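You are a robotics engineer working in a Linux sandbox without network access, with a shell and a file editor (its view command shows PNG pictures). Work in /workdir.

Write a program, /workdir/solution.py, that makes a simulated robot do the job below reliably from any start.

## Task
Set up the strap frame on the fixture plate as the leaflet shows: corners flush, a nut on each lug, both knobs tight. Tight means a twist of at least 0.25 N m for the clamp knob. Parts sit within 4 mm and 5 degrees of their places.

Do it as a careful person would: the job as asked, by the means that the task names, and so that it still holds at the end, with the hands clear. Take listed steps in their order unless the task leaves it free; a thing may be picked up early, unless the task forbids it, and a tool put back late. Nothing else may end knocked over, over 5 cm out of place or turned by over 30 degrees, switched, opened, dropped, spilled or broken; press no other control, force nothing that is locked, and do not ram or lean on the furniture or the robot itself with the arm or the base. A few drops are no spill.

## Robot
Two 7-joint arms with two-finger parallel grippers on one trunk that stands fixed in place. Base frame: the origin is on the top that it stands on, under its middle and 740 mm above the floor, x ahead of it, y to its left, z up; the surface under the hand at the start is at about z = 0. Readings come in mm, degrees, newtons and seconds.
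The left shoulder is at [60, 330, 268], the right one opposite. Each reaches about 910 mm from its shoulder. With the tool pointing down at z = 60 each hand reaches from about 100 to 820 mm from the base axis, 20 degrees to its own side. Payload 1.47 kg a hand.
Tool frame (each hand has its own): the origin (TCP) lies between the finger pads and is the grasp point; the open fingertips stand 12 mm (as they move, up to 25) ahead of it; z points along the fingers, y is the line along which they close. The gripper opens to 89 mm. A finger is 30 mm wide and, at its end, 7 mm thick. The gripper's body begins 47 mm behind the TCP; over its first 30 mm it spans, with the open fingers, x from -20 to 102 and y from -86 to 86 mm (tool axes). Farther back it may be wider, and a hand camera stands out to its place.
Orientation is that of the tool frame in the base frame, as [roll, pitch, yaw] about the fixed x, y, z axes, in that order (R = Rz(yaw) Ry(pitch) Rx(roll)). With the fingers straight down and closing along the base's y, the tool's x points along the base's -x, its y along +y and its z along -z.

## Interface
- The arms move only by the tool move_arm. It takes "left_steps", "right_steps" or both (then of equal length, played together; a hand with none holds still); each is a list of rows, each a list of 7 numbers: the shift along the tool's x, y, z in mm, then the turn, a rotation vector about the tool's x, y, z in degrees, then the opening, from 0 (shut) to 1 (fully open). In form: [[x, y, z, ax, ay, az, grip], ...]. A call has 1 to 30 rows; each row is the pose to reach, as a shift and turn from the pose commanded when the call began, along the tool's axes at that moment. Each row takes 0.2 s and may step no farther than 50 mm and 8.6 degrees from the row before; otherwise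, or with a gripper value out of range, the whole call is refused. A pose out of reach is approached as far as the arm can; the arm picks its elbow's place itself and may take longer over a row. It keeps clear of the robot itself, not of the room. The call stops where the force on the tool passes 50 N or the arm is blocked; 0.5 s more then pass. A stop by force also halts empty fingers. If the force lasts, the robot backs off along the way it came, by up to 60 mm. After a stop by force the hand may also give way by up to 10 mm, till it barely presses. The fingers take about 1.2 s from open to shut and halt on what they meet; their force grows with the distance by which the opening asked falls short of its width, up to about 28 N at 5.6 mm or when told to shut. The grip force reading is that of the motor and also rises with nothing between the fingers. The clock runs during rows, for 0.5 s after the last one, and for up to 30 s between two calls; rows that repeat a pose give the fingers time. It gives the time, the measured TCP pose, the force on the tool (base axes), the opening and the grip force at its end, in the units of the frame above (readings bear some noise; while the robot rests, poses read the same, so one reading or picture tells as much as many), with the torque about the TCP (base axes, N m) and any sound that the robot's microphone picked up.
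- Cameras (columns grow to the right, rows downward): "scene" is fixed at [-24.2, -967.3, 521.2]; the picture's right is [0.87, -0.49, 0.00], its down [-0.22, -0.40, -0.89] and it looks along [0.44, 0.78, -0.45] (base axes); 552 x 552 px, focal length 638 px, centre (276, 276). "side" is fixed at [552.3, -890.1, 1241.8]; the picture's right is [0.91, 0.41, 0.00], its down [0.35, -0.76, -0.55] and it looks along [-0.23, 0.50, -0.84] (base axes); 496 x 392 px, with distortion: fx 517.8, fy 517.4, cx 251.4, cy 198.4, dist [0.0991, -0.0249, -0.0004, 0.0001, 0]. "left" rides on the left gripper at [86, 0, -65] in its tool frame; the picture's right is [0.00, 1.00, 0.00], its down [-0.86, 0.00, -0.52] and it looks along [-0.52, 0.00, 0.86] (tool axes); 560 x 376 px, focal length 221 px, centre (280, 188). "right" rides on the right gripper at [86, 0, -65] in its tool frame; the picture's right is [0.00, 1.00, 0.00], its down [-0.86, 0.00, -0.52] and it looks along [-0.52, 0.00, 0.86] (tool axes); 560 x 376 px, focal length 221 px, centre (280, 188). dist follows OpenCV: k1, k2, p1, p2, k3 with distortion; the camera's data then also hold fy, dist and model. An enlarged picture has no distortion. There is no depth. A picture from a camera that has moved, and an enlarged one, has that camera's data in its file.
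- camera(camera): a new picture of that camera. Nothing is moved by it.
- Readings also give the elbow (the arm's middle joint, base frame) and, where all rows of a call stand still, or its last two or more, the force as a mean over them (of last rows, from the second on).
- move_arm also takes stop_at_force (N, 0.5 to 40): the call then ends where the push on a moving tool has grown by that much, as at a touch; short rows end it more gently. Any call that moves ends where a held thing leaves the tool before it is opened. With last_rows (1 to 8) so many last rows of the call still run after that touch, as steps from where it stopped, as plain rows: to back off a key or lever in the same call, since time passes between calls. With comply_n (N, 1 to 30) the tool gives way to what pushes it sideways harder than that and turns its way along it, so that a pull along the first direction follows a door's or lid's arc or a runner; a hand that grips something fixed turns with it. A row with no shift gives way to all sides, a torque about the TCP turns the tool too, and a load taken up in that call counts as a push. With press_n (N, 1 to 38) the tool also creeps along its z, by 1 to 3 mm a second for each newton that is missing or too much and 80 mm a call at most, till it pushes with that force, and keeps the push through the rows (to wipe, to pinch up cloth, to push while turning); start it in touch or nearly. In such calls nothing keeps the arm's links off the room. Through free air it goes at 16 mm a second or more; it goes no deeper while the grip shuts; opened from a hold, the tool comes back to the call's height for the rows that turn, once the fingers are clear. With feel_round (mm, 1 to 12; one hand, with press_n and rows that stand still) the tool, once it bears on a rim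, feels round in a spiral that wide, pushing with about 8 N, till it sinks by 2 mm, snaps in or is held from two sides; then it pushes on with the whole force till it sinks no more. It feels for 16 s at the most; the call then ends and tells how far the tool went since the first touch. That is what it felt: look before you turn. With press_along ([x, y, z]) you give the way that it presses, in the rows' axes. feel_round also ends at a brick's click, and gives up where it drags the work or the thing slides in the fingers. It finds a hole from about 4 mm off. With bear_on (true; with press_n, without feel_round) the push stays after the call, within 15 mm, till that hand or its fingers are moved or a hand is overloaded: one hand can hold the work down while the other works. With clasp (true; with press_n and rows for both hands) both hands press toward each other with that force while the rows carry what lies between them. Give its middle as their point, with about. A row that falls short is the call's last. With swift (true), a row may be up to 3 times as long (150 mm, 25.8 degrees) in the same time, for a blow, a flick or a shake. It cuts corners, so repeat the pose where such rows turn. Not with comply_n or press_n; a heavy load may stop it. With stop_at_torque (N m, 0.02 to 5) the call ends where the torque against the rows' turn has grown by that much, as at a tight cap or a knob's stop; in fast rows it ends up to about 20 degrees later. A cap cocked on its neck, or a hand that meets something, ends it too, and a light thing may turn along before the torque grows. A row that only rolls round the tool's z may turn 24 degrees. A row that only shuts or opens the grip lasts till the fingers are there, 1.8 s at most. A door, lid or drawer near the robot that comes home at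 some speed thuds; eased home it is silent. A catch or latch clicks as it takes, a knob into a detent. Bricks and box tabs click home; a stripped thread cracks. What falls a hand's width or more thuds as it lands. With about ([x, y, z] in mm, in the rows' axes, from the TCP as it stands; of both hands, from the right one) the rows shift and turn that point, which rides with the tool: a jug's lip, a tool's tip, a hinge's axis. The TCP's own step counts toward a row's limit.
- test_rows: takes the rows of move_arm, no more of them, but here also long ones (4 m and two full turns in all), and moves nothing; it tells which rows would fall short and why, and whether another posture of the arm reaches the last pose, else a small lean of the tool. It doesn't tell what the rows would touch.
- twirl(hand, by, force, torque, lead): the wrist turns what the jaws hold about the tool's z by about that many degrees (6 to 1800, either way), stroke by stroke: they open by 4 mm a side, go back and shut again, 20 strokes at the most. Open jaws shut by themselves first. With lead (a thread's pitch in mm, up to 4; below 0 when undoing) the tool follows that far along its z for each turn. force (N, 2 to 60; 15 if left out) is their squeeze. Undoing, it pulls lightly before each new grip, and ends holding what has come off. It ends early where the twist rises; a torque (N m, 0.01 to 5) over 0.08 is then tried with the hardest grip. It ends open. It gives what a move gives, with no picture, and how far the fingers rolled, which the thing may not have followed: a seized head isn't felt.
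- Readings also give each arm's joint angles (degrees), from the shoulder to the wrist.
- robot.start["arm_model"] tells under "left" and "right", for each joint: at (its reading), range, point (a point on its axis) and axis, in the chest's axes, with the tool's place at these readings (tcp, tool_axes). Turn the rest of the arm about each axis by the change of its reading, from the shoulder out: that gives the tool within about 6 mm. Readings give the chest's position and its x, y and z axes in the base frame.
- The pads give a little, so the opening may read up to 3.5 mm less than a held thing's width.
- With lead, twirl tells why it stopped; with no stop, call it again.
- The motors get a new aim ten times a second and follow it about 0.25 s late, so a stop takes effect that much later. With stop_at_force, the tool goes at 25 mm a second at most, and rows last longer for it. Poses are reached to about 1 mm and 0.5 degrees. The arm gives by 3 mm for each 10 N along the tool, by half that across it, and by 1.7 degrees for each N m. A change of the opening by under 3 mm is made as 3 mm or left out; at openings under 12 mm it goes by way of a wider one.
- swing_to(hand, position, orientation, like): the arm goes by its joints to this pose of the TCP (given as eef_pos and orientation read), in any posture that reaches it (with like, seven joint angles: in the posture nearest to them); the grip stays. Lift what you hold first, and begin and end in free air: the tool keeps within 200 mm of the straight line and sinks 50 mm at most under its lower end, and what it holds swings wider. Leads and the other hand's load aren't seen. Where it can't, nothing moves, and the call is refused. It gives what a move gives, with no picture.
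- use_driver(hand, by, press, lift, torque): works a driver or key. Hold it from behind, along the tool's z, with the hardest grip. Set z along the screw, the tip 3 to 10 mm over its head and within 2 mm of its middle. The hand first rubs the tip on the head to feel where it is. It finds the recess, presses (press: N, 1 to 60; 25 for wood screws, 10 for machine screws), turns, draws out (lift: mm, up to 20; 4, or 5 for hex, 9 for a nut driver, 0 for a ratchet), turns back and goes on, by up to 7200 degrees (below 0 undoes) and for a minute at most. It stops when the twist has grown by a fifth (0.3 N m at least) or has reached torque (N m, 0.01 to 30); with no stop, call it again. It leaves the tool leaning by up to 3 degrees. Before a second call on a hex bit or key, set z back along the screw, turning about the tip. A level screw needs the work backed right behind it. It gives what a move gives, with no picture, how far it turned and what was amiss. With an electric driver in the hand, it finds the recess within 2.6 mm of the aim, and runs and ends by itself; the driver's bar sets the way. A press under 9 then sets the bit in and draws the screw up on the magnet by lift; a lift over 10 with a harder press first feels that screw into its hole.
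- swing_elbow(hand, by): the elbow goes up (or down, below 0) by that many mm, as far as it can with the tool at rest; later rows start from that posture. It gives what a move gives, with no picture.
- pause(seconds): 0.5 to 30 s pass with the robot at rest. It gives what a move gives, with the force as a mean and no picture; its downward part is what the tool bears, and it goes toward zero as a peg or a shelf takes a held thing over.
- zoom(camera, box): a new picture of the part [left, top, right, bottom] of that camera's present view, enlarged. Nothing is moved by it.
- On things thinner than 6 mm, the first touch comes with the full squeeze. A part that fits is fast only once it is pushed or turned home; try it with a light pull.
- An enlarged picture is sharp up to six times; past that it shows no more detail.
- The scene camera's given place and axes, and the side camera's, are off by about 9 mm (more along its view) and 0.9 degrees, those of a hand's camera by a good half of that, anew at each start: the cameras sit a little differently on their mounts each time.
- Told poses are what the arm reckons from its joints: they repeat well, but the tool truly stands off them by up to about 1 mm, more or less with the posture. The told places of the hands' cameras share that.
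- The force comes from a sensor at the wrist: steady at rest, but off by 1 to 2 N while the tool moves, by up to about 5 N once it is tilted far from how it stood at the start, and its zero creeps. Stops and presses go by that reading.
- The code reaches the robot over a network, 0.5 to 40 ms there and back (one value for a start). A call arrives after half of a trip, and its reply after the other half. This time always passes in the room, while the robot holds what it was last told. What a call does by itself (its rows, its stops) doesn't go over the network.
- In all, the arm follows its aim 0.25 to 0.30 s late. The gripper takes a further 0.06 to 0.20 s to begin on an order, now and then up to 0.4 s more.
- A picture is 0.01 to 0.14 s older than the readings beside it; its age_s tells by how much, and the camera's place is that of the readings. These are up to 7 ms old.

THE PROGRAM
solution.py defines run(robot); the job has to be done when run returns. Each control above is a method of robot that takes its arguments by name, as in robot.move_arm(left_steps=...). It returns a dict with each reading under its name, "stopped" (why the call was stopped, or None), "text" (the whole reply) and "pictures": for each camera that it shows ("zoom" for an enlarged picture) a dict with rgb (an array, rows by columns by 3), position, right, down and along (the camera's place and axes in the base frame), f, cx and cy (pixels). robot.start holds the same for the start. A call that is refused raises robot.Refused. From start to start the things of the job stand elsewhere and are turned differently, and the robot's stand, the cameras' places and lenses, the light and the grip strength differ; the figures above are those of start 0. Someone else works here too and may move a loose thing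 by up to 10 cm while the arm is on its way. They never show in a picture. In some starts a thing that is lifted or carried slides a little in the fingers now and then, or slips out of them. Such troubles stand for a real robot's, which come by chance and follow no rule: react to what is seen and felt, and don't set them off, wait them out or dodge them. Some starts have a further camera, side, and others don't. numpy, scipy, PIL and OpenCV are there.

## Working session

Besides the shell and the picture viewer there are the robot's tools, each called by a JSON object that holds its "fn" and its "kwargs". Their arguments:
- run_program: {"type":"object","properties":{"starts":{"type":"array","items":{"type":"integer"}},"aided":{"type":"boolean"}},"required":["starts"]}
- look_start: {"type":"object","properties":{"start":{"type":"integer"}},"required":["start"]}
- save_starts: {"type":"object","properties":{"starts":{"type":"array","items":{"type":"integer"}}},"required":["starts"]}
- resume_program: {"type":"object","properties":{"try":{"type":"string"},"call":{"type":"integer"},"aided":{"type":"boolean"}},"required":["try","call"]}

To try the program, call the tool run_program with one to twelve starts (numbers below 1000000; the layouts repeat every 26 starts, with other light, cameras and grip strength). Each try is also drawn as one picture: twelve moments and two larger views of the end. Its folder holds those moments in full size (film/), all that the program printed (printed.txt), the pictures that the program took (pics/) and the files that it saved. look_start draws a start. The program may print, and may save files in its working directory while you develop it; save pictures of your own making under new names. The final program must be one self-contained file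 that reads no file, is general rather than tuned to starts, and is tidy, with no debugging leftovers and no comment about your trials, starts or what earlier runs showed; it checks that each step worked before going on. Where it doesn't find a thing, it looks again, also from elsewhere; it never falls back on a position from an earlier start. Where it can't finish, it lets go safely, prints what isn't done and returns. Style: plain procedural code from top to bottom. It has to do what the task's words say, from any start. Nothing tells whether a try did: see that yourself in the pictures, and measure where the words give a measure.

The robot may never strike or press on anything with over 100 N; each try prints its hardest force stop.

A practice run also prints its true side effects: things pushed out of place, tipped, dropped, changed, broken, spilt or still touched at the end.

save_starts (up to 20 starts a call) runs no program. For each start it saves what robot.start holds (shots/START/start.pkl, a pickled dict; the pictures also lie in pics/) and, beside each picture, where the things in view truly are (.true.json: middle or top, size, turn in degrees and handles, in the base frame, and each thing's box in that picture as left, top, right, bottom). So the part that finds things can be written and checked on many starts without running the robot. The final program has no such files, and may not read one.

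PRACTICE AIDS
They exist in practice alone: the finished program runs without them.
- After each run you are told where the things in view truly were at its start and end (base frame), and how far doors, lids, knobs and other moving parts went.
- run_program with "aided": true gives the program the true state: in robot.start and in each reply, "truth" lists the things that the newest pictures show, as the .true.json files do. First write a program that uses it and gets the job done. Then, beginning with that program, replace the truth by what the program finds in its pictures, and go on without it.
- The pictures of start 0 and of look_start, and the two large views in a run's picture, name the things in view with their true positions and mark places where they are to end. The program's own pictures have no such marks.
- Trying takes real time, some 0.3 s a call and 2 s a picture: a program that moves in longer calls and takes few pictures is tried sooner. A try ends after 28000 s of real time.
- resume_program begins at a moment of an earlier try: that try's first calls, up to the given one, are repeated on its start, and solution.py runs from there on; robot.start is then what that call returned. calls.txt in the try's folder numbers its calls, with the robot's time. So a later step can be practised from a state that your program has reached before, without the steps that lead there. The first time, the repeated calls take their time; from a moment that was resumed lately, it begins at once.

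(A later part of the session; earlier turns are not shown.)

```bash
cd /workdir; cat dev/p3_arm.py
```

```text
# ---------------------------------------------------------------- the arms' reach and room

SIDES = {'left': 1, 'right': -1}
FULL_OPENING = 89
HIGH = 150
TALLEST_PART = 50


def chain(hand, angles):
    """For rows of joint angles: the tool's poses, and a point and the axis of each joint."""
    model, n = job.robot.start['arm_model'][hand], len(angles)
    axes, place = np.tile(np.eye(3), (n, 1, 1)), np.tile(job.robot.start['chest position'], (n, 1))
    points, hinges = [], []
    for point, hinge, change in zip(np.array(model['point']), np.array(model['axis']), (angles - model['at']).T):
        points.append(axes @ point + place)
        hinges.append(axes @ hinge)
        axes = axes @ turn(np.outer(change, hinge / norm(hinge)))
        place = points[-1] - axes @ point
    poses = np.tile(np.eye(4), (n, 1, 1))
    poses[:, :3, :3], poses[:, :3, 3] = axes @ np.transpose(model['tool_axes']), axes @ model['tcp'] + place
    return poses, np.stack(points, 1), np.stack(hinges, 1)


def shoulder(hand):
    return np.add(job.robot.start['chest position'], job.robot.start['arm_model'][hand]['point'][0])


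def from_column(T, opening=30):
    """The way from the foot of the nearer column to the nearer fingertip. The robot keeps them about 90 apart."""
    foot = shoulder('left' if T[1, 3] > 0 else 'right') + (15, 0, -209)
    return min(apply(T, [(0, side * (opening / 2 + 4), 12) for side in (1, -1)]) - foot, key=norm)


def backed(T, distance):
    """A tool's pose moved up, and out if a column is near, square to the line on which the fingers close."""
    out = from_column(T)[:2]
    way = np.append(0.9 * (norm(out) < 94) * out / norm(out), 1)
    way -= (way @ T[:3, 1]) * T[:3, 1]
    return pose(distance * way / norm(way)) @ T


def postures(hand, poses, seeds=None):
    """Joint angles with the elbow up for tool poses, and how far each keeps from its ends (below 0: out of reach)."""
    model, poses = job.robot.start['arm_model'][hand], np.array(poses)
    low, high = np.transpose(model['range']) + ((4,) * 7, (-4, -4, -4, -1, -4, -4, -4))
    angles = seeds
    if seeds is None:
        angles = np.tile((0.0, -10, 0, 50, 0, 60, 0), (len(poses), 1))
        angles[:, 0] = heading((poses[:, :3, 3] - 150 * poses[:, :3, 2] - shoulder(hand)).T) * model['axis'][0][2]
        reached, _, hinges = chain(hand, angles)
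        have, want = reached[:, :3, 1], poses[:, :3, 1]
        angles[:, 6] = heading(((have * want).sum(1), (np.cross(have, want) * hinges[:, 6]).sum(1)))
    for k in range(45):
        reached, points, hinges = chain(hand, angles)
        miss = np.hstack([(poses - reached)[:, :3, 3] / 300,
                          np.radians(rotvec_of(poses[:, :3, :3] @ reached[:, :3, :3].transpose(0, 2, 1)))])
        rates = np.concatenate([np.cross(hinges, reached[:, None, :3, 3] - points) / 300, hinges], 2)
        solve = rates @ inv(rates.transpose(0, 2, 1) @ rates + 1e-3 * np.eye(6))
        ease = 0.3 * (np.clip(angles, low + 15, high - 15) - angles) - angles * (0, 0, 0.15, 0, 0.05, 0, 0)
        ease = np.radians(ease) * (k < 35)
        step = np.degrees(np.einsum('nij,nj->ni', solve, miss - np.einsum('nij,ni->nj', rates, ease)) + ease)
        angles = np.clip(angles + step / np.maximum(1, np.abs(step).max(1, keepdims=True) / 15), low, high)
    room = np.minimum(angles - low, high - angles).min(1)
    return angles, np.where((norm(miss, axis=1) < 0.003) & links_clear(hand, reached, points), room, -1)


def links_clear(hand, poses, points):
    """Whether the forearm, the wrist and the camera keep off the bench, the other arm and the tall things."""
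    wrist = [points[:, 6], poses[:, :3] @ (0, 0, -260, 1)]
    links = np.concatenate([np.linspace(points[:, 3], points[:, 4], 6), wrist])
    other, = (shoulder(name)[:2] for name in SIDES if name != hand)
    berth = np.where(links[..., 2:] > 200, (210, 165), (160, 125))
    clear = ((links[..., 2] > 110) & (norm((links[..., :2] - other) / berth, axis=2) > 1)).all(0)
    clear &= norm(((poses @ job.lens[hand]['mount'][:, 3])[:, :2] - other) / (160, 125), axis=1) > 1
    for thing in job.things:
        if thing['kind'] in ('leaflet', 'stand', 'wall'):
            clear &= (depth_in(thing, links) < -65).all(0)
    return clear


def all_but(*left_out):
    return without(job.things, *left_out)


def obstacles(*left_out):
    points = np.vstack([skin_points(thing) for thing in all_but(*left_out)])
    return by_y(points[points[:, 2] > 1])


def clearance(T, boxes, points, bench=0):
    """The least distance of boxes that ride on a pose from points, sorted by y, and from the bench, up to 30."""
    boxes = np.array(boxes)
    middles, halves = boxes.mean(1), (boxes[:, 1] - boxes[:, 0]) / 2
    centres, spans = apply(T, middles), halves @ np.abs(T[:3, :3].T)
    low, high = (centres - spans).min(0), (centres + spans).max(0)
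    least = min(30, low[2] - bench)
    if least > 0:
        points = points[slice(*np.searchsorted(points[:, 1], (low[1] - least, high[1] + least)))]
        local = apply(inv(T), points[((points > low - least) & (points < high + least)).all(1)])
        local = local[((local > boxes.min((0, 1)) - least) & (local < boxes.max((0, 1)) + least)).all(1)]
        outside = np.maximum(np.abs(local - middles[:, None]) - halves[:, None], 0)
        least = min(least, np.sqrt(np.einsum('ijk,ijk->ij', outside, outside).min(initial=1e6)))
    return least


def hand_room(hand, T, points, bench=0):
    """The clearance of a hand at a pose, with its present opening and with what it holds."""
    width = job.reading[hand + '_grip_width']
    room = clearance(T, finger_boxes(width, width) + BODY_BOXES, points, bench)
    if job.held:
        room = min(room, clearance(T @ job.held['in_hand'], [SHAPES[job.held['kind']]['bounds']], points, bench))
    return room


# ---------------------------------------------------------------- moving

def call(control, **arguments):
    reply = getattr(job.robot, control)(**arguments)
    job.reading.update(reply)
    return reply


def tool(hand):
    axes = Rotation.from_euler('xyz', job.reading[hand + '_orientation'], degrees=True).as_matrix()
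    return pose(job.reading[hand + '_eef_pos'], axes)


def over(hand, T):
    return tool(hand)[2, 3] - T[2, 3]


def steps_through(poses, step=45):
    """The poses after the first, with as many between them as it takes to make each step fit a row."""
    steps = []
    for last, T in zip(poses, poses[1:]):
        shift, twist = (T - last)[:3, 3], rotvec_of(T[:3, :3] @ last[:3, :3].T)
        n = int(max(norm(shift) / step, norm(twist) / 8)) + 1
        steps += [pose(last[:3, 3] + part * shift, turn(part * twist) @ last[:3, :3])
                  for part in np.arange(1, n + 1) / n]
    return steps


def rows_through(hand, poses, step=45):
    rows = inv(job.aim[hand]) @ np.array(steps_through([job.aim[hand], *poses], step))
    grip = job.opening[hand] / FULL_OPENING
    return {hand + '_steps': np.array([[*row[:3, 3], *rotvec_of(row[:3, :3]), grip] for row in rows]).tolist()}


def can_follow(hand, poses):
    return 'short' not in job.robot.test_rows(**rows_through(hand, poses))['text']


def settle(hand, T, reply):
    """Notes where a move has left the hand and checks that it still has its load. Tells whether it got there."""
    distance, angle = apart(tool(hand), T)
    arrived = not reply['stopped'] and distance < 2.5 and angle < 2
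    job.aim[hand] = T if arrived else tool(hand)
    if job.held:
        job.held['pose'] = tool(hand) @ job.held['in_hand']
        if job.reading[hand + '_grip_width'] < max(job.held['width'] - 4.5, 0.6) or 'left the' in str(reply['stopped']):
            load, job.held = job.held, None
            load['sure'] = 0
            raise Trouble(f"the {load['kind']} has slipped out of the fingers")
    return arrived


def move(hand, *poses, step=45, **options):
    return settle(hand, poses[-1], call('move_arm', **rows_through(hand, poses, step), **options))


def feel(hand, T, force, step=2.5):
    """Goes slowly to a pose, or till the hand or its load touches something."""
    start, way = job.aim[hand][:3, 3], (T - job.aim[hand])[:3, 3]
    arrived = move(hand, T, step=max(step, norm(way) / 25), stop_at_force=force)
    if not arrived:
        job.aim[hand] = pose(start + way * ((tool(hand)[:3, 3] - start) @ way) / (way @ way), T[:3, :3])
    return arrived


def centre_on(hand, T):
    """Takes out what the joints fall short of a pose, sideways."""
    for _ in range(3):
        miss = (T - tool(hand))[:2, 3]
        if norm(miss) < 0.55 or not feel(hand, flat(*0.7 * miss) @ job.aim[hand], 6):
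            return


def set_grip(hand, width):
    job.opening[hand] = min(width, FULL_OPENING)
    move(hand, job.aim[hand])


def swing(hand, T, angles):
    orientation = Rotation.from_matrix(T[:3, :3]).as_euler('xyz', degrees=True)
    reply = call('swing_to', hand=hand, position=T[:3, 3].tolist(), orientation=orientation.tolist(),
                 like=angles.tolist())
    call('pause', seconds=0.5)
    return settle(hand, T, reply)


def clear_swing(hand, start, end, points):
    """Poses and joint angles along a swing between two postures. None if something is in its way."""
    path = np.linspace(start, end, 12 * (int(abs(end[0] - start[0]) / 65) + 1) + 1)
    poses, joints, _ = chain(hand, path)
    fouls = ~links_clear(hand, poses, joints)
    if fouls[fouls.argmin():].any():
        return None
    gaps = [hand_room(hand, P, points) for P in poses]
    if min(gaps) < min(22, gaps[0] - 3, gaps[-1] - 3) or min(gaps[2:]) <= 0:
        return None
    return list(zip(poses[12:-1:12], path[12:-1:12]))


def aloft(hand, T, part):
    """The pose that lies this part of the way from T to the open space over the bench, fingers down."""
    out = (np.clip(T[0, 3], 290, 400), T[1, 3]) - shoulder(hand)[:2]
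    place = (*shoulder(hand)[:2] + out / norm(out) * np.clip(norm(out), 320, 540), 350)
    righting = np.degrees(np.cross(T[:3, 2], (0, 0, -1)))
    return pose(T[:3, 3] + part * (place - T[:3, 3]), turn(part * righting) @ T[:3, :3])


def route_to(hand, T, by_open_space):
    """The poses and joint angles of the fewest swings that take a hand to a pose. None if there is no way."""
    here, points, legs = tool(hand), obstacles(job.held), {}
    out = T[:2, 3] + here[:2, 3] - 2 * shoulder(hand)[:2]
    stops = [here, raised(here, 90), aloft(hand, here, 0.45), aloft(hand, here, 1),
             pose((*shoulder(hand)[:2] + 380 * out / norm(out), 350), hand_axes(heading(out) + 180, 0)),
             aloft(hand, T, 1), aloft(hand, T, 0.45), raised(T, 90), T]
    angles, room = postures(hand, stops)
    angles[0] = job.reading[hand + '_joint angles']

    def leg(a, b):
        if (a, b) not in legs:
            legs[a, b] = clear_swing(hand, angles[a], angles[b], points) if min(room[b], room[8]) >= 0 else None
        return legs[a, b]

    for between in (picked for n in range(6) for picked in combinations(range(1, 8), n)):
        route = list(zip((0, *between), (*between, 8)))
        if (not by_open_space or {3, 5} <= set(between)) and all(leg(a, b) is not None for a, b in route):
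            return [stop for a, b in route for stop in leg(a, b) + [(stops[b], angles[b])]]
    return None


def travel(hand, T):
    """Takes a hand through free air to a pose. Tells whether it got there."""
    for by_open_space in (False, True):
        route = route_to(hand, T, by_open_space)
        try:
            return bool(route) and all(swing(hand, *stop) for stop in route)
        except job.robot.Refused:
            continue
    return False


def track(hand, start, end):
    """Points along a way over the bench that shuns the plate, the tall things, the other arm and the ends of
    this one's reach, and the toll for passing each."""
    xs, ys = (np.arange(low, high, 15.0) for low, high in BENCH)
    cells = np.array([(x, y) for x in xs for y in ys])
    from_plate, from_tall = (15 * distance_transform_edt(relief(things, xs, ys) < height).ravel()
                             for things, height in ((job.things[:1], 1), (all_but(job.held), 88)))
    own, other = (norm(cells - shoulder(name)[:2], axis=1) for name in sorted(SIDES, key=lambda name: name != hand))
    toll = (1 + 9 * ramp(from_plate, 30, 0) + 2 * ramp(from_plate - SHAPES[job.held['kind']]['radius'], 35, 0)
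            + 10 * ramp(from_tall, 130, 60) + 20 * ramp(np.abs(own - 475), 225, 325) + 30 * ramp(other, 310, 190))
    tree = cKDTree(cells)
    links = tree.sparse_distance_matrix(tree, 36, output_type='coo_matrix')
    links.data *= toll[links.row] + toll[links.col]
    first, last = tree.query([start, end])[1]
    onward, way = dijkstra(links, indices=last, return_predecessors=True)[1], [first]
    while way[-1] != last:
        way.append(onward[way[-1]])
    return np.vstack([start, cells[way[1:-1]], end]), toll[[first, *way[1:-1], last]]


def attitude(hand, T):
    """How far a hand is turned from facing away from its shoulder, and how it leans besides."""
    yaw = heading(T[:, 1]) - 90
    return ((yaw - heading(T[:3, 3] - shoulder(hand))) % 360, *rotvec_of(hand_axes(yaw, 0).T @ T[:3, :3]))


def low_path(hand, T):
    """Poses that take the load to just over T, no higher than need be. None if there is no room for that."""
    here, points, poses = job.aim[hand], obstacles(job.held), []
    places, toll = track(hand, here[:2, 3], T[:2, 3])
    before, after, turned = np.array(attitude(hand, here)), attitude(hand, T), np.cumsum([0, *toll[1:] ** -2])
    stations = np.hstack([places, before + np.outer(turned / turned[-1], after - before)])
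    rows = np.arange(len(places)) + turned / turned[-1] * norm(after - before) / 7
    margin = 12 + SHAPES[job.held['kind']]['radius'] / 7
    for x, y, yaw, *leaning in np.transpose([np.interp(np.linspace(0, rows[-1], int(rows[-1]) + 2), rows, values)
                                             for values in stations.T]):
        P = pose((x, y, 0), hand_axes(yaw + heading((x, y) - shoulder(hand)[:2]), 0) @ turn(leaning))
        while (room := hand_room(hand, P, points, TALLEST_PART)) < margin:
            P = raised(P, margin + 2 - room)
            if P[2, 3] > 220:
                return None
        poses.append(P)
    poses = np.array(poses)
    poses[[0, -1], 2, 3] = np.maximum(poses[[0, -1], 2, 3], (here[2, 3], T[2, 3]))
    poses[:, 2, 3] = maximum_filter1d(poses[:, 2, 3], 5)
    return poses if postures(hand, poses)[1].min() >= 0 else None


def carry(hand, T):
    """Takes the load low and round the work to just over a pose. Tells whether it got there."""
    path = low_path(hand, T)
    if path is None or not move(hand, path[0], step=25):
        return False
    steps = steps_through(path)
    return all(can_follow(hand, steps[k:k + 20]) and move(hand, *steps[k:k + 20]) for k in range(0, len(steps), 20))


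def overhead(T):
    """The pose in free air from which a hand comes down to T."""
    rise, back = max(0, HIGH - T[2, 3]), -T[:2, 2]
    return flat(*back * 0.6 * rise * min(1, 0.5 / max(norm(back), 0.01))) @ backed(T, rise)


def rise(hand):
    """Straight up off the work, then on into free air."""
    T = job.aim[hand]
    if T[2, 3] < 120:
        move(hand, backed(T, min(50, HIGH - T[2, 3])), overhead(T), step=25)


def park(hand):
    rise(hand)
    set_grip(hand, 0)
    side = SIDES[hand]
    rest = pose(shoulder(hand) + (0, side * 440, -8), hand_axes(-10 * side, 0))
    if not (travel(hand, rest) or travel(hand, rest)):
        raise Trouble(f'the {hand} arm has no way to its rest')


def use(hand):
    """Gives this hand the bench; the other one waits at its side."""
    for other in job.out - {hand}:
        park(other)
    job.out = {hand}


# ---------------------------------------------------------------- looking

def zoom(hand, corners):
    return job.robot.zoom(camera=hand, box=[float(value) for value in corners])['pictures']['zoom']


def view_of(hand, picture):
    return make_view(picture, hand, tool(hand), job.reading[hand + '_grip_width'])


def wide_view(hand):
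    return view_of(hand, zoom(hand, (0, 0, *job.lens[hand]['size'])))


def panorama(hand):
    """The whole view at twice the size, joined from four enlarged pictures."""
    wide, (w, h) = wide_view(hand)['rgb'], job.lens[hand]['size'] // 2
    corners = [(x, y) for y in (0, h) for x in (0, w)]
    pictures = [zoom(hand, (x, y, x + w, y + h)) for x, y in corners]
    tiles = [cv2.convertScaleAbs(picture['rgb'], alpha=wide[y:y + h, x:x + w].mean() / picture['rgb'].mean())
             for picture, (x, y) in zip(pictures, corners)]
    return view_of(hand, dict(pictures[0], rgb=np.vstack([np.hstack(tiles[:2]), np.hstack(tiles[2:])])))


def close_view(hand, thing, margin=8):
    """An enlarged picture of a thing and the margin round it."""
    lens = dict(job.lens[hand], eye=tool(hand) @ job.lens[hand]['mount'] @ job.camera_fix[hand])
    corners = apply(thing['pose'], SHAPES[thing['kind']]['corners'])
    uv = pixels(lens, box(*np.transpose([corners.min(0) - margin, corners.max(0) + margin])))
    low, high = np.clip(uv.min(0), 0, lens['size']), np.clip(uv.max(0), 0, lens['size'])
    half = lens['size'] / 2 * np.clip(((high - low) / lens['size']).max(), 0.2, 1)
    middle = np.clip((low + high) / 2, half, lens['size'] - half)
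    return view_of(hand, zoom(hand, (*middle - half, *middle + half)))


def look_from(hand, eye, yaw, tilt):
    """Brings the camera to a place, or to the nearest one that it can take. Tells whether it got there."""
    out = np.subtract(eye[:2], shoulder(hand)[:2])
    poses, points = [], obstacles()
    for lift, least in ((0, 250), (0, 330), (70, 330)):
        for aside in (0, 20, -20, 40, -40):
            axes = hand_axes(yaw + aside, tilt)
            place = (*shoulder(hand)[:2] + out / norm(out) * max(norm(out), least), eye[2] + lift)
            poses.append(pose(place - axes @ job.lens[hand]['mount'][:3, 3], axes))
    usable = [T for T, room in zip(poses, postures(hand, poses)[1])
              if room > 6 and T[2, 3] > 120 and hand_room(hand, T, points) > 25]
    return any(travel(hand, T) for T in usable[:3])


def look_round(hand, point, distance, take, stops=((45, 25), (140, 5), (225, 22), (310, 5))):
    """Views of a point from several sides."""
    use(hand)
    rise(hand)
    set_grip(hand, 0)
    views = []
    for side, tilt in stops:
        yaw = heading(point - shoulder(hand)) + side
        if look_from(hand, point - distance * hand_axes(yaw, tilt) @ (-0.42, 0, 0.91), yaw, tilt):
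            views.append(take(hand))
    return views


def look_over_side(hand, aside=0):
    """Views of this hand's half of the bench."""
    use(hand)
    rise(hand)
    set_grip(hand, 0)
    views, middle = [], job.things[0]['pose'][1, 3]
    for x, y, yaw, tilt in ((300, 170, 0, 38), (300, 470, 0, 38), (450, 440, 180, 27), (400, 160, 180, 27)):
        if look_from(hand, (x, middle + SIDES[hand] * (y - aside), 400), yaw + aside, tilt):
            views.append(panorama(hand))
    return views
```

```bash
cd /workdir; cat dev/p2c_find.py dev/p2b_search.py
```

```text
# ---------------------------------------------------------------- finding things

def best_views(views, thing, others, count=4):
    """The views that show a thing largest and most nearly whole."""
    skin = skin_points(thing)
    skin = skin[::len(skin) // 40 + 1]
    worth = np.array([in_sight(view, skin, others).mean() ** 2 * view['f']
                      / norm(view['eye'][:3, 3] - middle_of(thing)) for view in views])
    return [views[k] for k in np.argsort(-worth)[:count] if worth[k] > 0.1 * worth.max()]


def rating(views, thing, others):
    """From 0 to 1, how sure it is that a thing lies as its pose says."""
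    views = best_views(views, thing, others)
    if not views or overlaps(thing, others):
        return 0.0
    colour = ramp(colour_share(views, thing, others), -0.1, 0.4)
    return own_share(views, thing, others) * colour * (1 if len(views) > 1 else 0.7)


def examine(views, kind, T, others):
    """Fits a kind near a pose, lying level or leaning on something, and tells how sure that is."""
    T = righted(kind, T)
    thing, radius = dict(kind=kind, pose=T, sure=0.0), SHAPES[kind]['radius']
    views = best_views(views, thing, others)
    if not views:
        return thing
    thing['pose'], share = fit(views, kind, T, (6, 6, 0, 0, 0, min(25, 500 / radius)), others)
    if kind == 'knob' and 5 < lean(T) < 175:
        thing['pose'], share = fit(views, kind, thing['pose'], (2, 2, 2, 0, 0, 30), others, thing['pose'][:3, :3])
    thing['sure'] = rating(views, thing, others)
    if len(views) > 1 and share > 0.2 and thing['sure'] < 0.8:
        sway = min(22, 500 / radius)
        leaning = dict(kind=kind, pose=fit(views, kind, thing['pose'], (4, 4, 6, sway, sway, sway / 2), others,
                                           rounds=5)[0])
        skin = skin_points(leaning)
        propped = any(depth_in(other, skin).max() > -2.5 for other in near(leaning, others, 5))
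        leaning['sure'] = rating(views, leaning, others) - (0.07 if propped else 0.22)
        changed = abs(lean(leaning['pose']) - lean(T)) > 2 or abs(middle_of(leaning) - middle_of(thing))[2] > 2.5
        if changed and skin[:, 2].min() > -2 and leaning['sure'] > thing['sure']:
            return dict(leaning, pose=righted(kind, leaning['pose']))
    return thing


def surest(views, candidates, count, others):
    """Up to so many of the candidates, each of which is sure even where the ones before it are there."""
    found = []
    while len(found) < count:
        candidates = [thing for thing in candidates if thing['sure'] > 0.3]
        if not candidates:
            break
        found.append(max(candidates, key=lambda thing: thing['sure']))
        candidates = [dict(thing, sure=min(thing['sure'], rating(views, thing, others + found)))
                      if near(thing, found, 40) else thing for thing in without(candidates, *found)]
    return found


def find(views, kind, count, others, region, guesses=()):
    """Up to so many things of a kind, the surest first: at the guessed poses, by its colour in each way
    that it can lie, and at last by its edges alone."""
    searches = [partial(proposals, views, kind, way, region, others, count + 3) for way in WAYS[kind]]
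    searches += [partial(edge_proposals, views, kind, region, others, count + 7)] * (kind in HOLDS)
    candidates, found = [examine(views, kind, T, others) for T in guesses], []
    for search in searches:
        for T in search():
            thing = examine(views, kind, T, others)
            candidates.append(dict(thing, sure=thing['sure'] - 0.04 * (lean(T) > 3)))
        found = surest(views, candidates, count, others)
        if sum(thing['sure'] > 0.62 for thing in found) == count:
            break
    return found


def spot_plate(view):
    """The plate's rough pose: a blue-grey slab with the yellow stripe along its front. None if it is not seen."""
    xs, ys = (np.arange(low, high, CELL) for low, high in BENCH)
    slab = np.nan_to_num(from_above([view], 'any', xs, ys, PLATE_TOP)[0], nan=0.5)
    yellow, brown = (np.nan_to_num(from_above([view], colour, xs, ys, PLATE_TOP)[0]) for colour in ('brass', 'wood'))
    slab, yellow = slab * (1 - brown), cv2.dilate(yellow, np.ones((5, 5), np.uint8))
    candidates = []
    for yaw in range(0, 360, 4):
        inside, ring = footprint('plate', flat(0, 0, 0, yaw), -1)
        score = filtered(slab, inside - 0.8 * ring)
        for x, y in apply(flat(0, 0, 0, yaw), [(-95, y, 0) for y in range(-135, 136, 30)])[:, :2] / CELL:
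            score += 0.05 * np.roll(yellow, (-round(x), -round(y)), (0, 1))
        i, j = np.unravel_index(score.argmax(), score.shape)
        candidates.append((score.max(), xs[i], ys[j], yaw))
    _, x, y, yaw = max(candidates)
    T, _ = fit([view], 'plate', flat(x, y, PLATE_TOP, yaw), (12, 12, 18, 0, 0, 4))
    tipped, share = fit([view], 'plate', T, (3, 3, 3, 1.2, 1.2, 1.2), rounds=2)
    return flat(*tipped[:2, 3], PLATE_TOP, heading(tipped[:, 0])) if share > 0.45 else None


def find_leaflet(views, plate, others):
    """The leaflet's easel, looked for all over the space behind the plate."""
    fits = []
    for x in range(160, 380, 45):
        for y in range(-150, 151, 60):
            T = plate @ flat(x, y, -PLATE_TOP)
            fits.append(fit(best_views(views, dict(kind='leaflet', pose=T), ()), 'leaflet', T,
                            (30, 40, 0, 0, 0, 10), others, rounds=5))
    T, share = max(fits, key=lambda found: found[1])
    return [dict(kind='leaflet', pose=T)] if share > 0.45 else []


def find_clutter(views, known, region):
    """Posts that fill whatever else stands on the bench: space where no view sees through to the bare top."""
    xs, ys = (np.arange(low, high, 12.0) for low, high in region)
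    solid = cv2.dilate(relief(known, xs, ys), np.ones((3, 3), np.uint8)) == 0
    tops = np.zeros(solid.shape, np.float32)
    for z in range(30, 120, 15):
        bare = from_above(views, 'table', xs, ys, z)
        grid = np.stack(np.broadcast_arrays(xs[:, None], ys, z), axis=2)
        for view, cells in zip(views, bare):
            cells[~in_sight(view, grid.reshape(-1, 3), known).reshape(solid.shape)] = np.nan
        filled = np.isfinite(bare).any(0) & (np.nan_to_num(bare).max(0) < 0.5)
        solid = binary_opening(solid & (filled | binary_closing(filled, np.ones((3, 3)))), np.ones((4, 4)))
        tops[binary_dilation(solid)] = z + 15
    return [dict(kind='clutter', pose=flat(xs[i], ys[j], tops[i, j])) for i, j in np.argwhere(tops)]


# ---------------------------------------------------------------- finding things by their edges

BINS = 8
CONTRASTS = np.array([(1, 1, 1), (1, -1, 0), (1, 1, -2)]) / np.sqrt([[9], [2], [6]])
DIRECTIONS = Rotation.random(200, random_state=0).apply((0, 0, 1))


def silhouettes(model):
    """For each of the directions: points spread over the outline that a shape shows from there, and their tangents."""
    if 'silhouettes' not in model:
        picks = []
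        for direction in DIRECTIONS:
            keep, weight = edges_from(model['middle'] + 300 * direction, model, 400)
            run = np.cumsum(weight[keep] * norm(np.cross(model['along'][keep], direction), axis=1))
            picks.append(keep[np.searchsorted(run, run[-1] * (np.arange(36) + 0.5) / 36)])
        model['silhouettes'] = np.float32((model['point'] - model['middle'])[picks]), np.float32(model['along'][picks])
    return model['silhouettes']


def bin_of(x, y):
    return np.rint(np.arctan2(y, x) * (BINS / np.pi)).astype(int) % BINS


def stray_edges(view, others):
    """For each direction and pixel: how strong an edge runs there that none of the known things accounts for."""
    image = cv2.GaussianBlur(np.float32(view['rgb']), (0, 0), 1.0)
    light = cv2.blur(image.mean(2), (9, 9)) + 25
    image = cv2.transform(image, CONTRASTS)
    across, down = (cv2.Sobel(image, -1, *order, scale=0.25) for order in ((1, 0), (0, 1)))
    xx, xy, yy = (np.einsum('ijk,ijk->ij', *pair) / light ** 2 for pair in ((across,) * 2, (across, down), (down,) * 2))
    known = np.tile(finger_mask(view), (BINS, 1, 1))
    _, uv, normal, _ = known_edges(view, others)
    for place, tangent in zip(uv, normal[:, ::-1] * (1, -1)):
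        ends = np.int32([place - 3 * tangent, place + 3 * tangent]).tolist()
        for layer in bin_of(*tangent) + np.arange(-1, 2):
            cv2.line(known[layer % BINS], *ends, 1, 8)
    for k in range(BINS):
        cos, sin = (float(wave(k * np.pi / BINS)) for wave in (np.cos, np.sin))
        square = np.clip(sin * sin * xx - 2 * sin * cos * xy + cos * cos * yy, 0, xx + yy)
        strength = np.maximum(np.sqrt(square) - np.sqrt(xx + yy - square) - 0.015, 0) * (known[k] == 0)
        yield np.uint8(255 * strength / (strength + 0.06))


def edge_layers(view, others):
    """The stray edges, widened by some pixels, less what chance would give in their neighbourhood."""
    disc = cv2.getStructuringElement(cv2.MORPH_ELLIPSE, (7, 7))
    wide = (cv2.GaussianBlur(cv2.dilate(layer, disc), (0, 0), 1.5) for layer in stray_edges(view, others))
    return np.int8([coarse(view, np.int16(layer) // 2 - cv2.blur(layer, (36, 36)) // 3) for layer in wide])


def edge_match(view, layers, model, axes, middles):
    """For many poses, from 0 to 1, how well the shape's outline meets the edge layers; NaN if it is out of view."""
    back = np.float32(inv(view['eye']))
    sights = np.einsum('nji,nj->ni', axes, np.float32(view['eye'][:3, 3]) - middles)
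    facing = (sights @ np.float32(DIRECTIONS.T)).argmax(1)
    turned = (back[:3, :3] @ axes).transpose(0, 2, 1)
    points, tangents = (values[facing] @ turned for values in silhouettes(model))
    points += apply(back, middles)[:, None]
    rays = points[..., :2] / np.maximum(points[..., 2:], 1)
    _, height, width = layers.shape
    f, *centre = np.float32((view['f'], *view['centre'])) * np.float32(width / view['size'][0])
    u, v = (np.int32(centre[k] + f * rays[..., k]) for k in range(2))
    inside = (u >= 0) & (u < width) & (v >= 0) & (v < height)
    bins = bin_of(*(tangents[..., k] - rays[..., k] * tangents[..., 2] for k in range(2)))
    return np.where(inside.mean(1) > 0.6, (layers[bins, v * inside, u * inside] * inside).mean(1) / 127, np.nan)


def come_to_rest(model, axes, places, ground, rng):
    """Tips shapes over places on the ground till their middles are as low as can be. Gives their axes and middles."""
    xs, ys, heights = ground
    skin = model['skin'] - model['middle']
    skin = np.float32(skin[np.unique(np.rint(skin / max(5, model['radius'] / 9)), axis=0, return_index=True)[1]]).T
    axes, cells = np.float32(axes), np.float32((places - (xs[0], ys[0])) / CELL + 0.5)

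    def height(axes, cells):
        i, j = (np.int32(axes[:, k] @ skin / CELL + cells[:, k, None]) for k in range(2))
        under = heights.take(i * len(ys) + j, mode='clip')
        return (under - axes[:, 2] @ skin).max(1)

    z = height(axes, cells)
    for angle in (32, 22, 15, 10, 7, 4, 2):
        first = rng.uniform(0, 2 * np.pi)
        for side in first + np.arange(5) * 0.8 * np.pi:
            tipped = np.float32(turn((angle * np.cos(side), angle * np.sin(side), 0))) @ axes
            lower = height(tipped, cells)
            better = lower < z - 0.2
            axes[better], z[better] = tipped[better], lower[better]
    return axes, np.float32(np.column_stack([places, z]))


def edge_proposals(views, kind, region, others, count):
    """The poses, however they lean, at which a kind's outline best meets the edges that nothing else accounts for."""
    model, rng = SHAPES[kind], np.random.default_rng(0)
    xs, ys = (np.arange(low - 110, high + 110, CELL) for low, high in region)
    ground = xs, ys, relief([other for other in others if other['kind'] != 'clutter'], xs, ys)
    layers = [edge_layers(view, others) for view in views]

    grid = np.stack(np.broadcast_arrays(xs[:, None], ys, ground[2] + 8), axis=2)
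    stir = mean_seen([looked_up(view, np.maximum(layer.max(0), 0), grid) for view, layer in zip(views, layers)])
    stir = (cv2.GaussianBlur(stir, (0, 0), 4) ** 2 * (ground[2] < 100))[55:-55, 55:-55].ravel() + 1e-9
    places = grid[55:-55, 55:-55, :2].reshape(-1, 2)[rng.choice(len(stir), 60000, p=stir / stir.sum())]
    odds = np.array([1 + way.period * model['radius'] / 400 for way in WAYS[kind]])
    ways = np.array([way.pose[:3, :3] for way in WAYS[kind]])[rng.choice(len(odds), len(places), p=odds / odds.sum())]
    axes = turn(np.outer(rng.uniform(0, 360, len(places)), (0, 0, 1))) @ ways

    for survivors, children in ((400, 40), (100, 60), (count, 0)):
        batches = [come_to_rest(model, axes[k:k + 4000], places[k:k + 4000], ground, rng)
                   for k in range(0, len(axes), 4000)]
        scores = np.hstack([[edge_match(view, layer, model, *batch) for view, layer in zip(views, layers)]
                            for batch in batches])
        scores = np.nansum(scores, 0) / (np.isfinite(scores).sum(0) + 1)
        axes, middles = (np.concatenate(part)[np.argsort(-scores)] for part in zip(*batches))
        spots = np.column_stack([middles[:, :2] / 10, 1.5 * np.abs(axes[:, 2, 2])])
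        best = np.sort(np.unique(np.rint(spots), axis=0, return_index=True)[1])[:survivors]
        if not children:
            return [pose(middles[k], Rotation.from_matrix(axes[k]).as_matrix()) @ pose(-model['middle']) for k in best]
        best = np.repeat(best, children)
        places = middles[best, :2] + rng.normal(0, 2.5, (len(best), 2))
        axes = turn(np.outer(rng.normal(0, min(12, 200 / model['radius']), len(best)), (0, 0, 1))) @ axes[best]
```

```bash
cd /workdir; cat dev/p2_vision.py
```

```text
# ---------------------------------------------------------------- fitting shapes to pictures

def make_view(picture, hand, tool_pose, width):
    """A picture with its camera's pose, as told and as calibrated, and the fingers that are in the way."""
    axes = Rotation.from_matrix(np.array([picture['right'], picture['down'], picture['along']]).T).as_matrix()
    told = pose(picture['position'], axes)
    fingers = [apply(tool_pose, box(*(corners + ((-1,), (1,))).T)) for corners in finger_boxes(width, width)]
    return dict(rgb=picture['rgb'], told=told, eye=told @ job.camera_fix[hand], hand=hand, f=picture['f'],
                centre=np.array((picture['cx'], picture['cy'])), size=np.array(picture['rgb'].shape[1::-1]),
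                fingers=fingers, finger_hulls=[planes_of(piece) for piece in fingers], cache={})


def pixels(view, points):
    local = apply(inv(view['eye']), points)
    return view['centre'] + view['f'] * local[..., :2] / np.maximum(local[..., 2:], 1)


def hidden(points, eye, hulls):
    """Which points lie behind or inside one of the convex hulls, seen from the eye."""
    out = np.zeros(len(points), bool)
    for planes in hulls:
        rate = (eye - points) @ planes[:, :3].T + 1e-9
        crossing = -(points @ planes[:, :3].T + planes[:, 3] + 0.15) / rate
        enter = np.where(rate < 0, crossing, -np.inf).max(1)
        leave = np.where(rate > 0, crossing, np.inf).min(1)
        out |= (enter < leave) & (leave > 0) & (enter < 1)
    return out


def in_sight(view, points, others):
    """Which points the view shows, past the fingers and the other things."""
    uv, eye = pixels(view, points), view['eye'][:3, 3]
    seen = ((uv > 4) & (uv < view['size'] - 4)).all(1) & ~hidden(points, eye, view['finger_hulls'])
    rays = (points - eye) / norm(points - eye, axis=1)[:, None]
    for other in others:
        model, back = SHAPES[other['kind']], inv(other['pose'])
        near = seen & (norm(np.cross(rays, middle_of(other) - eye), axis=1) < model['radius'])
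        if near.any():
            seen[near] = ~hidden(apply(back, points[near]), apply(back, eye), model['hulls'])
    return seen


def without(things, *left_out):
    return [thing for thing in things if not any(thing is other for other in left_out)]


def middle_of(thing):
    return apply(thing['pose'], SHAPES[thing['kind']]['middle'])


def edges_from(eye, model, most):
    """Which of a shape's edge points show from a place in its own frame, and the weights of all."""
    front1, front2 = (((eye - model['point']) * model[side]).sum(1) > 0 for side in ('n1', 'n2'))
    weight = np.where(front1 != front2, 1.0, model['crease'] * front1)
    keep = np.flatnonzero(weight)
    keep = keep[::len(keep) // most + 1]
    return keep[~hidden(model['point'][keep], eye, model['hulls'])], weight


def outline(view, model, T, others, most=600):
    """The edge points that the view should show: places, pixels, normals in the picture and weights."""
    keep, weight = edges_from(apply(inv(T), view['eye'][:3, 3]), model, most)
    keep = keep[in_sight(view, apply(T, model['point'][keep]), others)]
    points = apply(T, model['point'][keep])
    uv = pixels(view, points)
    tangent = (pixels(view, points + 0.01 * model['along'][keep] @ T[:3, :3].T) - uv) * 100
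    length = norm(tangent, axis=1) + 1e-6
    return points, uv, tangent[:, ::-1] * (-1, 1) / length[:, None], weight[keep] * length


def edge_strength(view, uv, normal, step, reach):
    """The contrast across each edge point, at so many steps to either side of it."""
    level = int(np.clip(np.log2(step) + 0.5, 0, 3))
    if 'pyramid' not in view['cache']:
        pyramid = view['cache']['pyramid'] = [cv2.GaussianBlur(view['rgb'], (7, 7), 0.7)]
        for _ in range(3):
            pyramid.append(cv2.pyrDown(pyramid[-1]))
    line = uv[:, None] - 0.5 + normal[:, None] * np.arange(-reach - 1, reach + 2)[:, None] * step
    slide = normal[:, None, ::-1] * (1.2 * step, -1.2 * step)
    colour = sum(np.float32(cv2.remap(view['cache']['pyramid'][level], np.float32((line + k * slide) / 2 ** level),
                                      None, cv2.INTER_LINEAR, borderMode=cv2.BORDER_REPLICATE)) for k in (-1, 0, 1)) / 3
    slope = colour[:, 2:] - colour[:, :-2]
    return np.sqrt(slope.mean(2) ** 2 + 3 * slope.var(2)) / (colour.mean((1, 2))[:, None] + 25)


def edge_readings(views, model, T, basis, others, scale, reach):
    """For all edge points: how they shift with the pose, the contrast round them and their weight."""
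    shifts, strengths, weights = [np.zeros((0, 6))], [np.zeros((0, 2 * reach + 1))], [np.zeros(0)]
    for view in views:
        points, uv, normal, weight = outline(view, model, T, others)
        if len(points) >= 8:
            arm = points - apply(T, model['middle'])
            motion = basis[:3].T[:, None] + np.cross(np.radians(basis[3:].T)[:, None], arm)
            shift = ((pixels(view, points + 0.001 * motion) - uv) * normal).sum(2).T * 1000
            step = max(1.0, np.percentile(norm(shift, axis=1), 90) * scale / 7)
            shifts.append(shift / step)
            strengths.append(edge_strength(view, uv, normal, step, reach))
            weights.append(weight / max(2 * step, weight.mean()))
    return np.vstack(shifts), np.vstack(strengths), np.concatenate(weights)


TRIALS = np.vstack([np.zeros(6), np.random.default_rng(0).uniform(-1, 1, (1200, 6))])


def fit(views, kind, T, spread, others=(), axes=np.eye(3), rounds=4):
    """Moves a pose, by about its spread along and round the axes, till the shape's edges lie on the
    pictures' edges. Gives the pose and the share of the outline that was found."""
    model, spread = SHAPES[kind], np.array(spread, float)
    basis, free = np.kron(np.eye(2), axes) * spread, spread > 0
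    moved, share = np.zeros(6), 0.0
    for scale in [0.5 ** k for k in range(rounds)] + [0, 0, 0]:
        reach = 10 if scale else 4
        shift, strength, weight = edge_readings(views, model, T, basis, others, scale, reach)
        rows = np.arange(len(shift))
        if not len(rows):
            return T, 0.0
        if scale:
            response = strength / (strength + 0.12) * weight[:, None] / weight.sum()
            response[:, [0, -1]] = np.median(response, axis=1)[:, None]
            trials = TRIALS * scale * free
            at = np.clip(np.rint(trials @ shift.T).astype(int) + reach, 0, 2 * reach)
            change = trials[(response[rows, at].sum(1) - 0.01 * ((trials + moved) ** 2).sum(1)).argmax()]
        else:
            inner = strength[:, 1:-1]
            peaks = inner * (inner >= strength[:, :-2]) * (inner >= strength[:, 2:])
            best = (peaks * np.exp(-np.arange(1 - reach, reach) ** 2 / 8)).argmax(1)
            before, top, after = (strength[rows, best + k] for k in range(3))
            offset = best + 1 - reach + np.clip((after - before) / (2 * (2 * top - before - after) + 1e-6), -0.5, 0.5)
            trust = weight * peaks[rows, best] ** 2 / (top ** 2 + 0.06 ** 2)
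            change = np.zeros(6)
            for _ in range(5):
                w = trust / (1 + (offset - shift @ change) ** 2) ** 2
                change = np.linalg.solve(shift.T @ (shift * w[:, None]) + 4 * np.eye(6),
                                         shift.T @ (w * offset) - 4 * moved)
            share = (trust / (1 + ((offset - shift @ change) / 1.5) ** 4)).sum() / weight.sum()
        moved += change
        twist, middle = basis @ change, apply(T, model['middle'])
        T = pose(middle + twist[:3], turn(twist[3:])) @ pose(-middle) @ T
    return T, share


def edge_hits(view, uv, normal):
    """From 0 to 1, how clearly a picture shows an edge at each point."""
    across = edge_strength(view, uv, normal, 1.0, 2)
    along = edge_strength(view, uv, normal[:, ::-1] * (1, -1), 1.0, 1).mean(1)
    inner = across[:, 1:-1]
    clear = np.maximum((inner * (inner >= across[:, :-2]) * (inner >= across[:, 2:])).max(1) - along, 0)
    return clear ** 2 / (clear ** 2 + 0.04 ** 2)


def known_edges(view, things, low=-np.inf, high=np.inf):
    """The joint outline that the plate and the parts among the things should show, between two pixels of a view."""
    outlines = []
    for thing in things:
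        if thing['kind'] in WAYS or 'plate' in thing['kind']:
            key = thing['kind'], thing['pose'].tobytes()
            if key not in view['cache']:
                view['cache'][key] = outline(view, SHAPES[thing['kind']], thing['pose'], (), 3000)
            outlines.append(view['cache'][key])
    points, uv, normal, weight = (np.concatenate(part) for part in zip(*outlines))
    keep = ((uv > low) & (uv < high)).all(1)
    keep[keep] = in_sight(view, points[keep], things)
    return points[keep], uv[keep], normal[keep], weight[keep]


def own_share(views, thing, others):
    """How much of a thing's outline the views show. Edges that other things account for do not count,
    and those of them that show where the thing would hide them count against it."""
    found, total = 0, 1e-6
    for view in views:
        _, uv, normal, weight = outline(view, SHAPES[thing['kind']], thing['pose'], others)
        if len(uv) < 8:
            continue
        gap = 3 * max(1, view['f'] / norm(view['eye'][:3, 3] - middle_of(thing)))
        points, known_uv, known_normal, known_weight = known_edges(view, others, uv.min(0) - gap, uv.max(0) + gap)
        mine, theirs = (np.column_stack([place / gap, across[:, 0] ** 2 - across[:, 1] ** 2, 2 * across.prod(1)])
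                        for place, across in ((uv, normal), (known_uv, known_normal)))
        own = cKDTree(theirs).query(mine)[0] > 1
        covered = ~in_sight(view, points, [thing]) & (cKDTree(mine).query(theirs)[0] > 1)
        found += (weight * own) @ edge_hits(view, uv, normal)
        total += weight @ np.where(own, 1, 0.25)
        if covered.any():
            found -= 0.5 * known_weight[covered] @ edge_hits(view, known_uv[covered], known_normal[covered])
    return found / total


def calibrate(views, plate):
    """Finds how one hand's camera sits on its mount, from its views of the plate. Gives the plate's pose."""
    marks, sightings = np.array([(x, y, 0) for x, y in HOLES], float), []
    for view in views:
        seen = in_sight(view, apply(plate, marks), ())
        if seen.sum() >= 10:
            T, _ = fit([view], 'plate', plate, (20, 20, 18, 0, 0, 2))
            T, share = fit([view], 'plate', T, (3, 3, 3, 1.2, 1.2, 1.2), rounds=2)
            if share > 0.55:
                sightings.append((view, marks[seen], pixels(view, apply(T, marks[seen]))))
    if len(sightings) < 3:
        raise Trouble('the plate shows in too few pictures')

    def misses(values):
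        fix, T = pose(values[:3], turn(values[3:6])), flat(*values[6:])
        return np.concatenate([((pixels(dict(view, eye=view['told'] @ fix), apply(T, points)) - seen_at).ravel()
                                * 200 / view['f']) for view, points, seen_at in sightings]
                              + [values[:3] / 8, values[3:6], [3 * (values[8] - PLATE_TOP)]])

    best = least_squares(misses, [0] * 6 + [*plate[:3, 3], heading(plate[:, 0])], loss='soft_l1', f_scale=0.5).x
    for view in views:
        job.camera_fix[view['hand']] = pose(best[:3], turn(best[3:6]))
        view['eye'] = view['told'] @ job.camera_fix[view['hand']]
    return flat(*best[6:])


# ---------------------------------------------------------------- finding things by colour

CELL = 2.0
BENCH = ((-80, 760), (-780, 780))


def around(point, reach):
    return np.add.outer(point[:2], (-reach, reach))


def ramp(value, low, high):
    return np.clip((value - low) / (high - low), 0, 1)


def coarse(view, image):
    """An image of a view at the size of its camera's plain pictures."""
    return cv2.resize(image, job.lens[view['hand']]['size'].tolist(), interpolation=cv2.INTER_AREA)


def tints(view):
    """Per pixel: log brightness, log of red over green and log of blue over green."""
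    image = coarse(view, cv2.GaussianBlur(np.float32(view['rgb']), (0, 0), 1.0))
    red, green, blue = np.log(image + 6).transpose(2, 0, 1)
    return np.dstack([(red + green + blue) / 3, red - green, blue - green])


def finger_mask(view):
    mask = np.zeros(view['rgb'].shape[:2], np.uint8)
    for piece in view['fingers']:
        cv2.fillConvexPoly(mask, cv2.convexHull(pixels(view, piece).astype(np.int32)), 1)
    return cv2.dilate(mask, np.ones((9, 9), np.uint8))


def learn_table_tint(view):
    """The bench top's tint in this hand's camera: the commonest one among the brighter pixels."""
    values = tints(view)[coarse(view, finger_mask(view)) == 0][::3]
    values = values[values[:, 0] > np.percentile(values[:, 0], 50)]
    tint = np.median(values, axis=0)
    for _ in range(5):
        tint = np.median(values[norm(values[:, 1:] - tint[1:], axis=1) < 0.08], axis=0)
    job.table_tint[view['hand']] = tint


def colour_map(view, colour):
    """Per pixel, from 0 to 100, how well it matches a colour; -1 where the fingers are."""
    if 'table' not in view['cache']:
        light, red, blue = (tints(view) - job.table_tint[view['hand']]).transpose(2, 0, 1)
        cool = blue - red
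        table = ramp(np.abs(cool), 0.2, 0.1) * ramp(light, -1.2, -0.9)
        maps = dict(table=table, any=1 - table,
                    red=ramp(red, 0.4, 0.6),
                    blue=ramp(cool, 0.55, 0.8),
                    wood=ramp(cool, -0.14, -0.24) * ramp(red, 0.6, 0.45),
                    brass=ramp(blue + 0.8 * red, -0.2, -0.4) * ramp(red, 0.02, 0.1),
                    black=ramp(light - 0.4 * ramp(cool, 0.1, 0.2), -0.8, -1.15) * ramp(np.hypot(red, blue), 0.55, 0.4),
                    steel=ramp(cool, 0.08, 0.18) * ramp(cool, 0.7, 0.5) * ramp(light, -1.4, -1.1))
        fingers = coarse(view, finger_mask(view))
        view['cache'].update({name: np.int8(np.where(fingers, -1, 100 * m)) for name, m in maps.items()})
    return view['cache'][colour]


def looked_up(view, image, points):
    """An image's values where a view shows points, in hundreds; NaN where they are not in the picture."""
    uv = np.float32(pixels(view, points) * (len(image) / view['size'][1]) - 0.5)
    values = cv2.remap(image, uv.reshape(len(uv), -1, 2), None, cv2.INTER_NEAREST, borderValue=-1)
    return np.where(values < 0, np.nan, np.float32(values) / 100).reshape(points.shape[:-1])


def colour_at(view, colour, points):
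    return looked_up(view, colour_map(view, colour), points)


def from_above(views, colour, xs, ys, z):
    """For each view, how well the cells of a level plane match a colour."""
    grid = np.stack(np.broadcast_arrays(xs[:, None], ys, z), axis=2)
    return np.array([colour_at(view, colour, grid) for view in views])


def mean_seen(values):
    return np.nansum(values, axis=0) / np.maximum(np.isfinite(values).sum(0), 1)


def depth_in(thing, points):
    """How deep points lie in a thing; below 0, they are at least that far outside."""
    local = apply(inv(thing['pose']), points)
    return np.max([-(local @ planes[:, :3].T + planes[:, 3]).max(-1) for planes in SHAPES[thing['kind']]['hulls']], 0)


def skin_points(thing):
    return apply(thing['pose'], SHAPES[thing['kind']]['skin'])


def near(thing, others, margin):
    reach = SHAPES[thing['kind']]['radius'] + margin
    return [other for other in others if other is not thing
            and norm(middle_of(other) - middle_of(thing)) < reach + SHAPES[other['kind']]['radius']]


def overlaps(thing, others):
    """Whether a thing would be inside one of the others. An upright pin may be in a hole of the plate."""
    pegged = 'pin' in thing['kind'] and lean(thing['pose']) < 5
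    depths = (depth_in(other, skin_points(thing)) for other in near(thing, others, 0)
              if not (pegged and other['kind'] == 'plate'))
    return any((depth > -0.5).mean() > 0.5 or (depth > 3).mean() > 0.05 for depth in depths)


def relief(things, xs, ys):
    """The height of the things over each cell."""
    heights = np.zeros((len(xs), len(ys)), np.float32)
    pieces = [apply(thing['pose'], piece) for thing in things for piece in SHAPES[thing['kind']]['pieces']]
    for piece in sorted(pieces, key=lambda piece: piece[:, 2].max()):
        cells = np.rint((piece[:, 1::-1] - (ys[0], xs[0])) / (xs[1] - xs[0])).astype(np.int32)
        cv2.fillConvexPoly(heights, cv2.convexHull(cells), float(piece[:, 2].max()))
    return heights


def footprint(kind, T, z):
    """Two filters: the mean over this cut through the shape, and over a ring round it."""
    ticks = CELL * np.arange(-(SHAPES[kind]['radius'] // CELL + 5), SHAPES[kind]['radius'] // CELL + 6)
    inside = depth_in(dict(kind=kind, pose=T), np.stack(np.broadcast_arrays(ticks[:, None], ticks, z), axis=2)) > 0
    ring = (cv2.dilate(inside.astype(np.uint8), np.ones((7, 7), np.uint8)) > 0) & ~inside
    return np.float32(inside / inside.sum()), np.float32(ring / ring.sum())


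def filtered(cells, kernel):
    return cv2.filter2D(np.float32(cells), -1, kernel, borderType=cv2.BORDER_CONSTANT)


def proposals(views, kind, way, region, others, count):
    """The poses, on the bench or on other things, at which a kind's colour shows in its form."""
    rest, period, level, colour = way.pose, way.period, way.level, COLOURS.get(kind, 'steel')
    xs, ys = (np.arange(low, high, CELL) for low, high in region)
    yaws = np.arange(0, period, min(20, 300 / SHAPES[kind]['radius']))
    filters = [footprint(kind, flat(0, 0, 0, yaw) @ rest, level) for yaw in yaws]
    heights, poses = relief(others, xs, ys), []
    open_bench = cv2.dilate(heights, np.ones((11, 11), np.uint8)) == 0
    for support, low, high in ((0, 0, 8), (16, 8, 30), (45, 30, 60)):
        seen = mean_seen(from_above(views, colour, xs, ys, support + level)) * (heights < support + level + 2)
        busy = np.maximum(seen, open_bench * mean_seen(from_above(views, 'any', xs, ys, support + level)))
        best, best_yaw = np.zeros((2, *heights.shape), np.float32)
        for yaw, (inside, ring) in zip(yaws, filters):
            score = filtered(seen, inside) - 0.9 * filtered(busy, ring)
            best_yaw[score > best], best = yaw, np.maximum(best, score)
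        best *= (heights >= low) & (heights < high)
        for _ in range(count):
            i, j = np.unravel_index(best.argmax(), best.shape)
            if best[i, j] < 0.2:
                break
            poses.append(flat(xs[i], ys[j], heights[i, j], best_yaw[i, j]) @ rest)
            cv2.circle(best, (int(j), int(i)), 9, 0, -1)
    return poses


def colour_share(views, thing, others):
    """How much of a thing's surface shows its colour."""
    colour, skin = COLOURS.get(thing['kind'], 'steel'), skin_points(thing)
    skin = skin[::len(skin) // 300 + 1]
    values = [colour_at(view, colour, skin)[in_sight(view, skin, others)] for view in views]
    return float(mean_seen(np.concatenate(values)))
```

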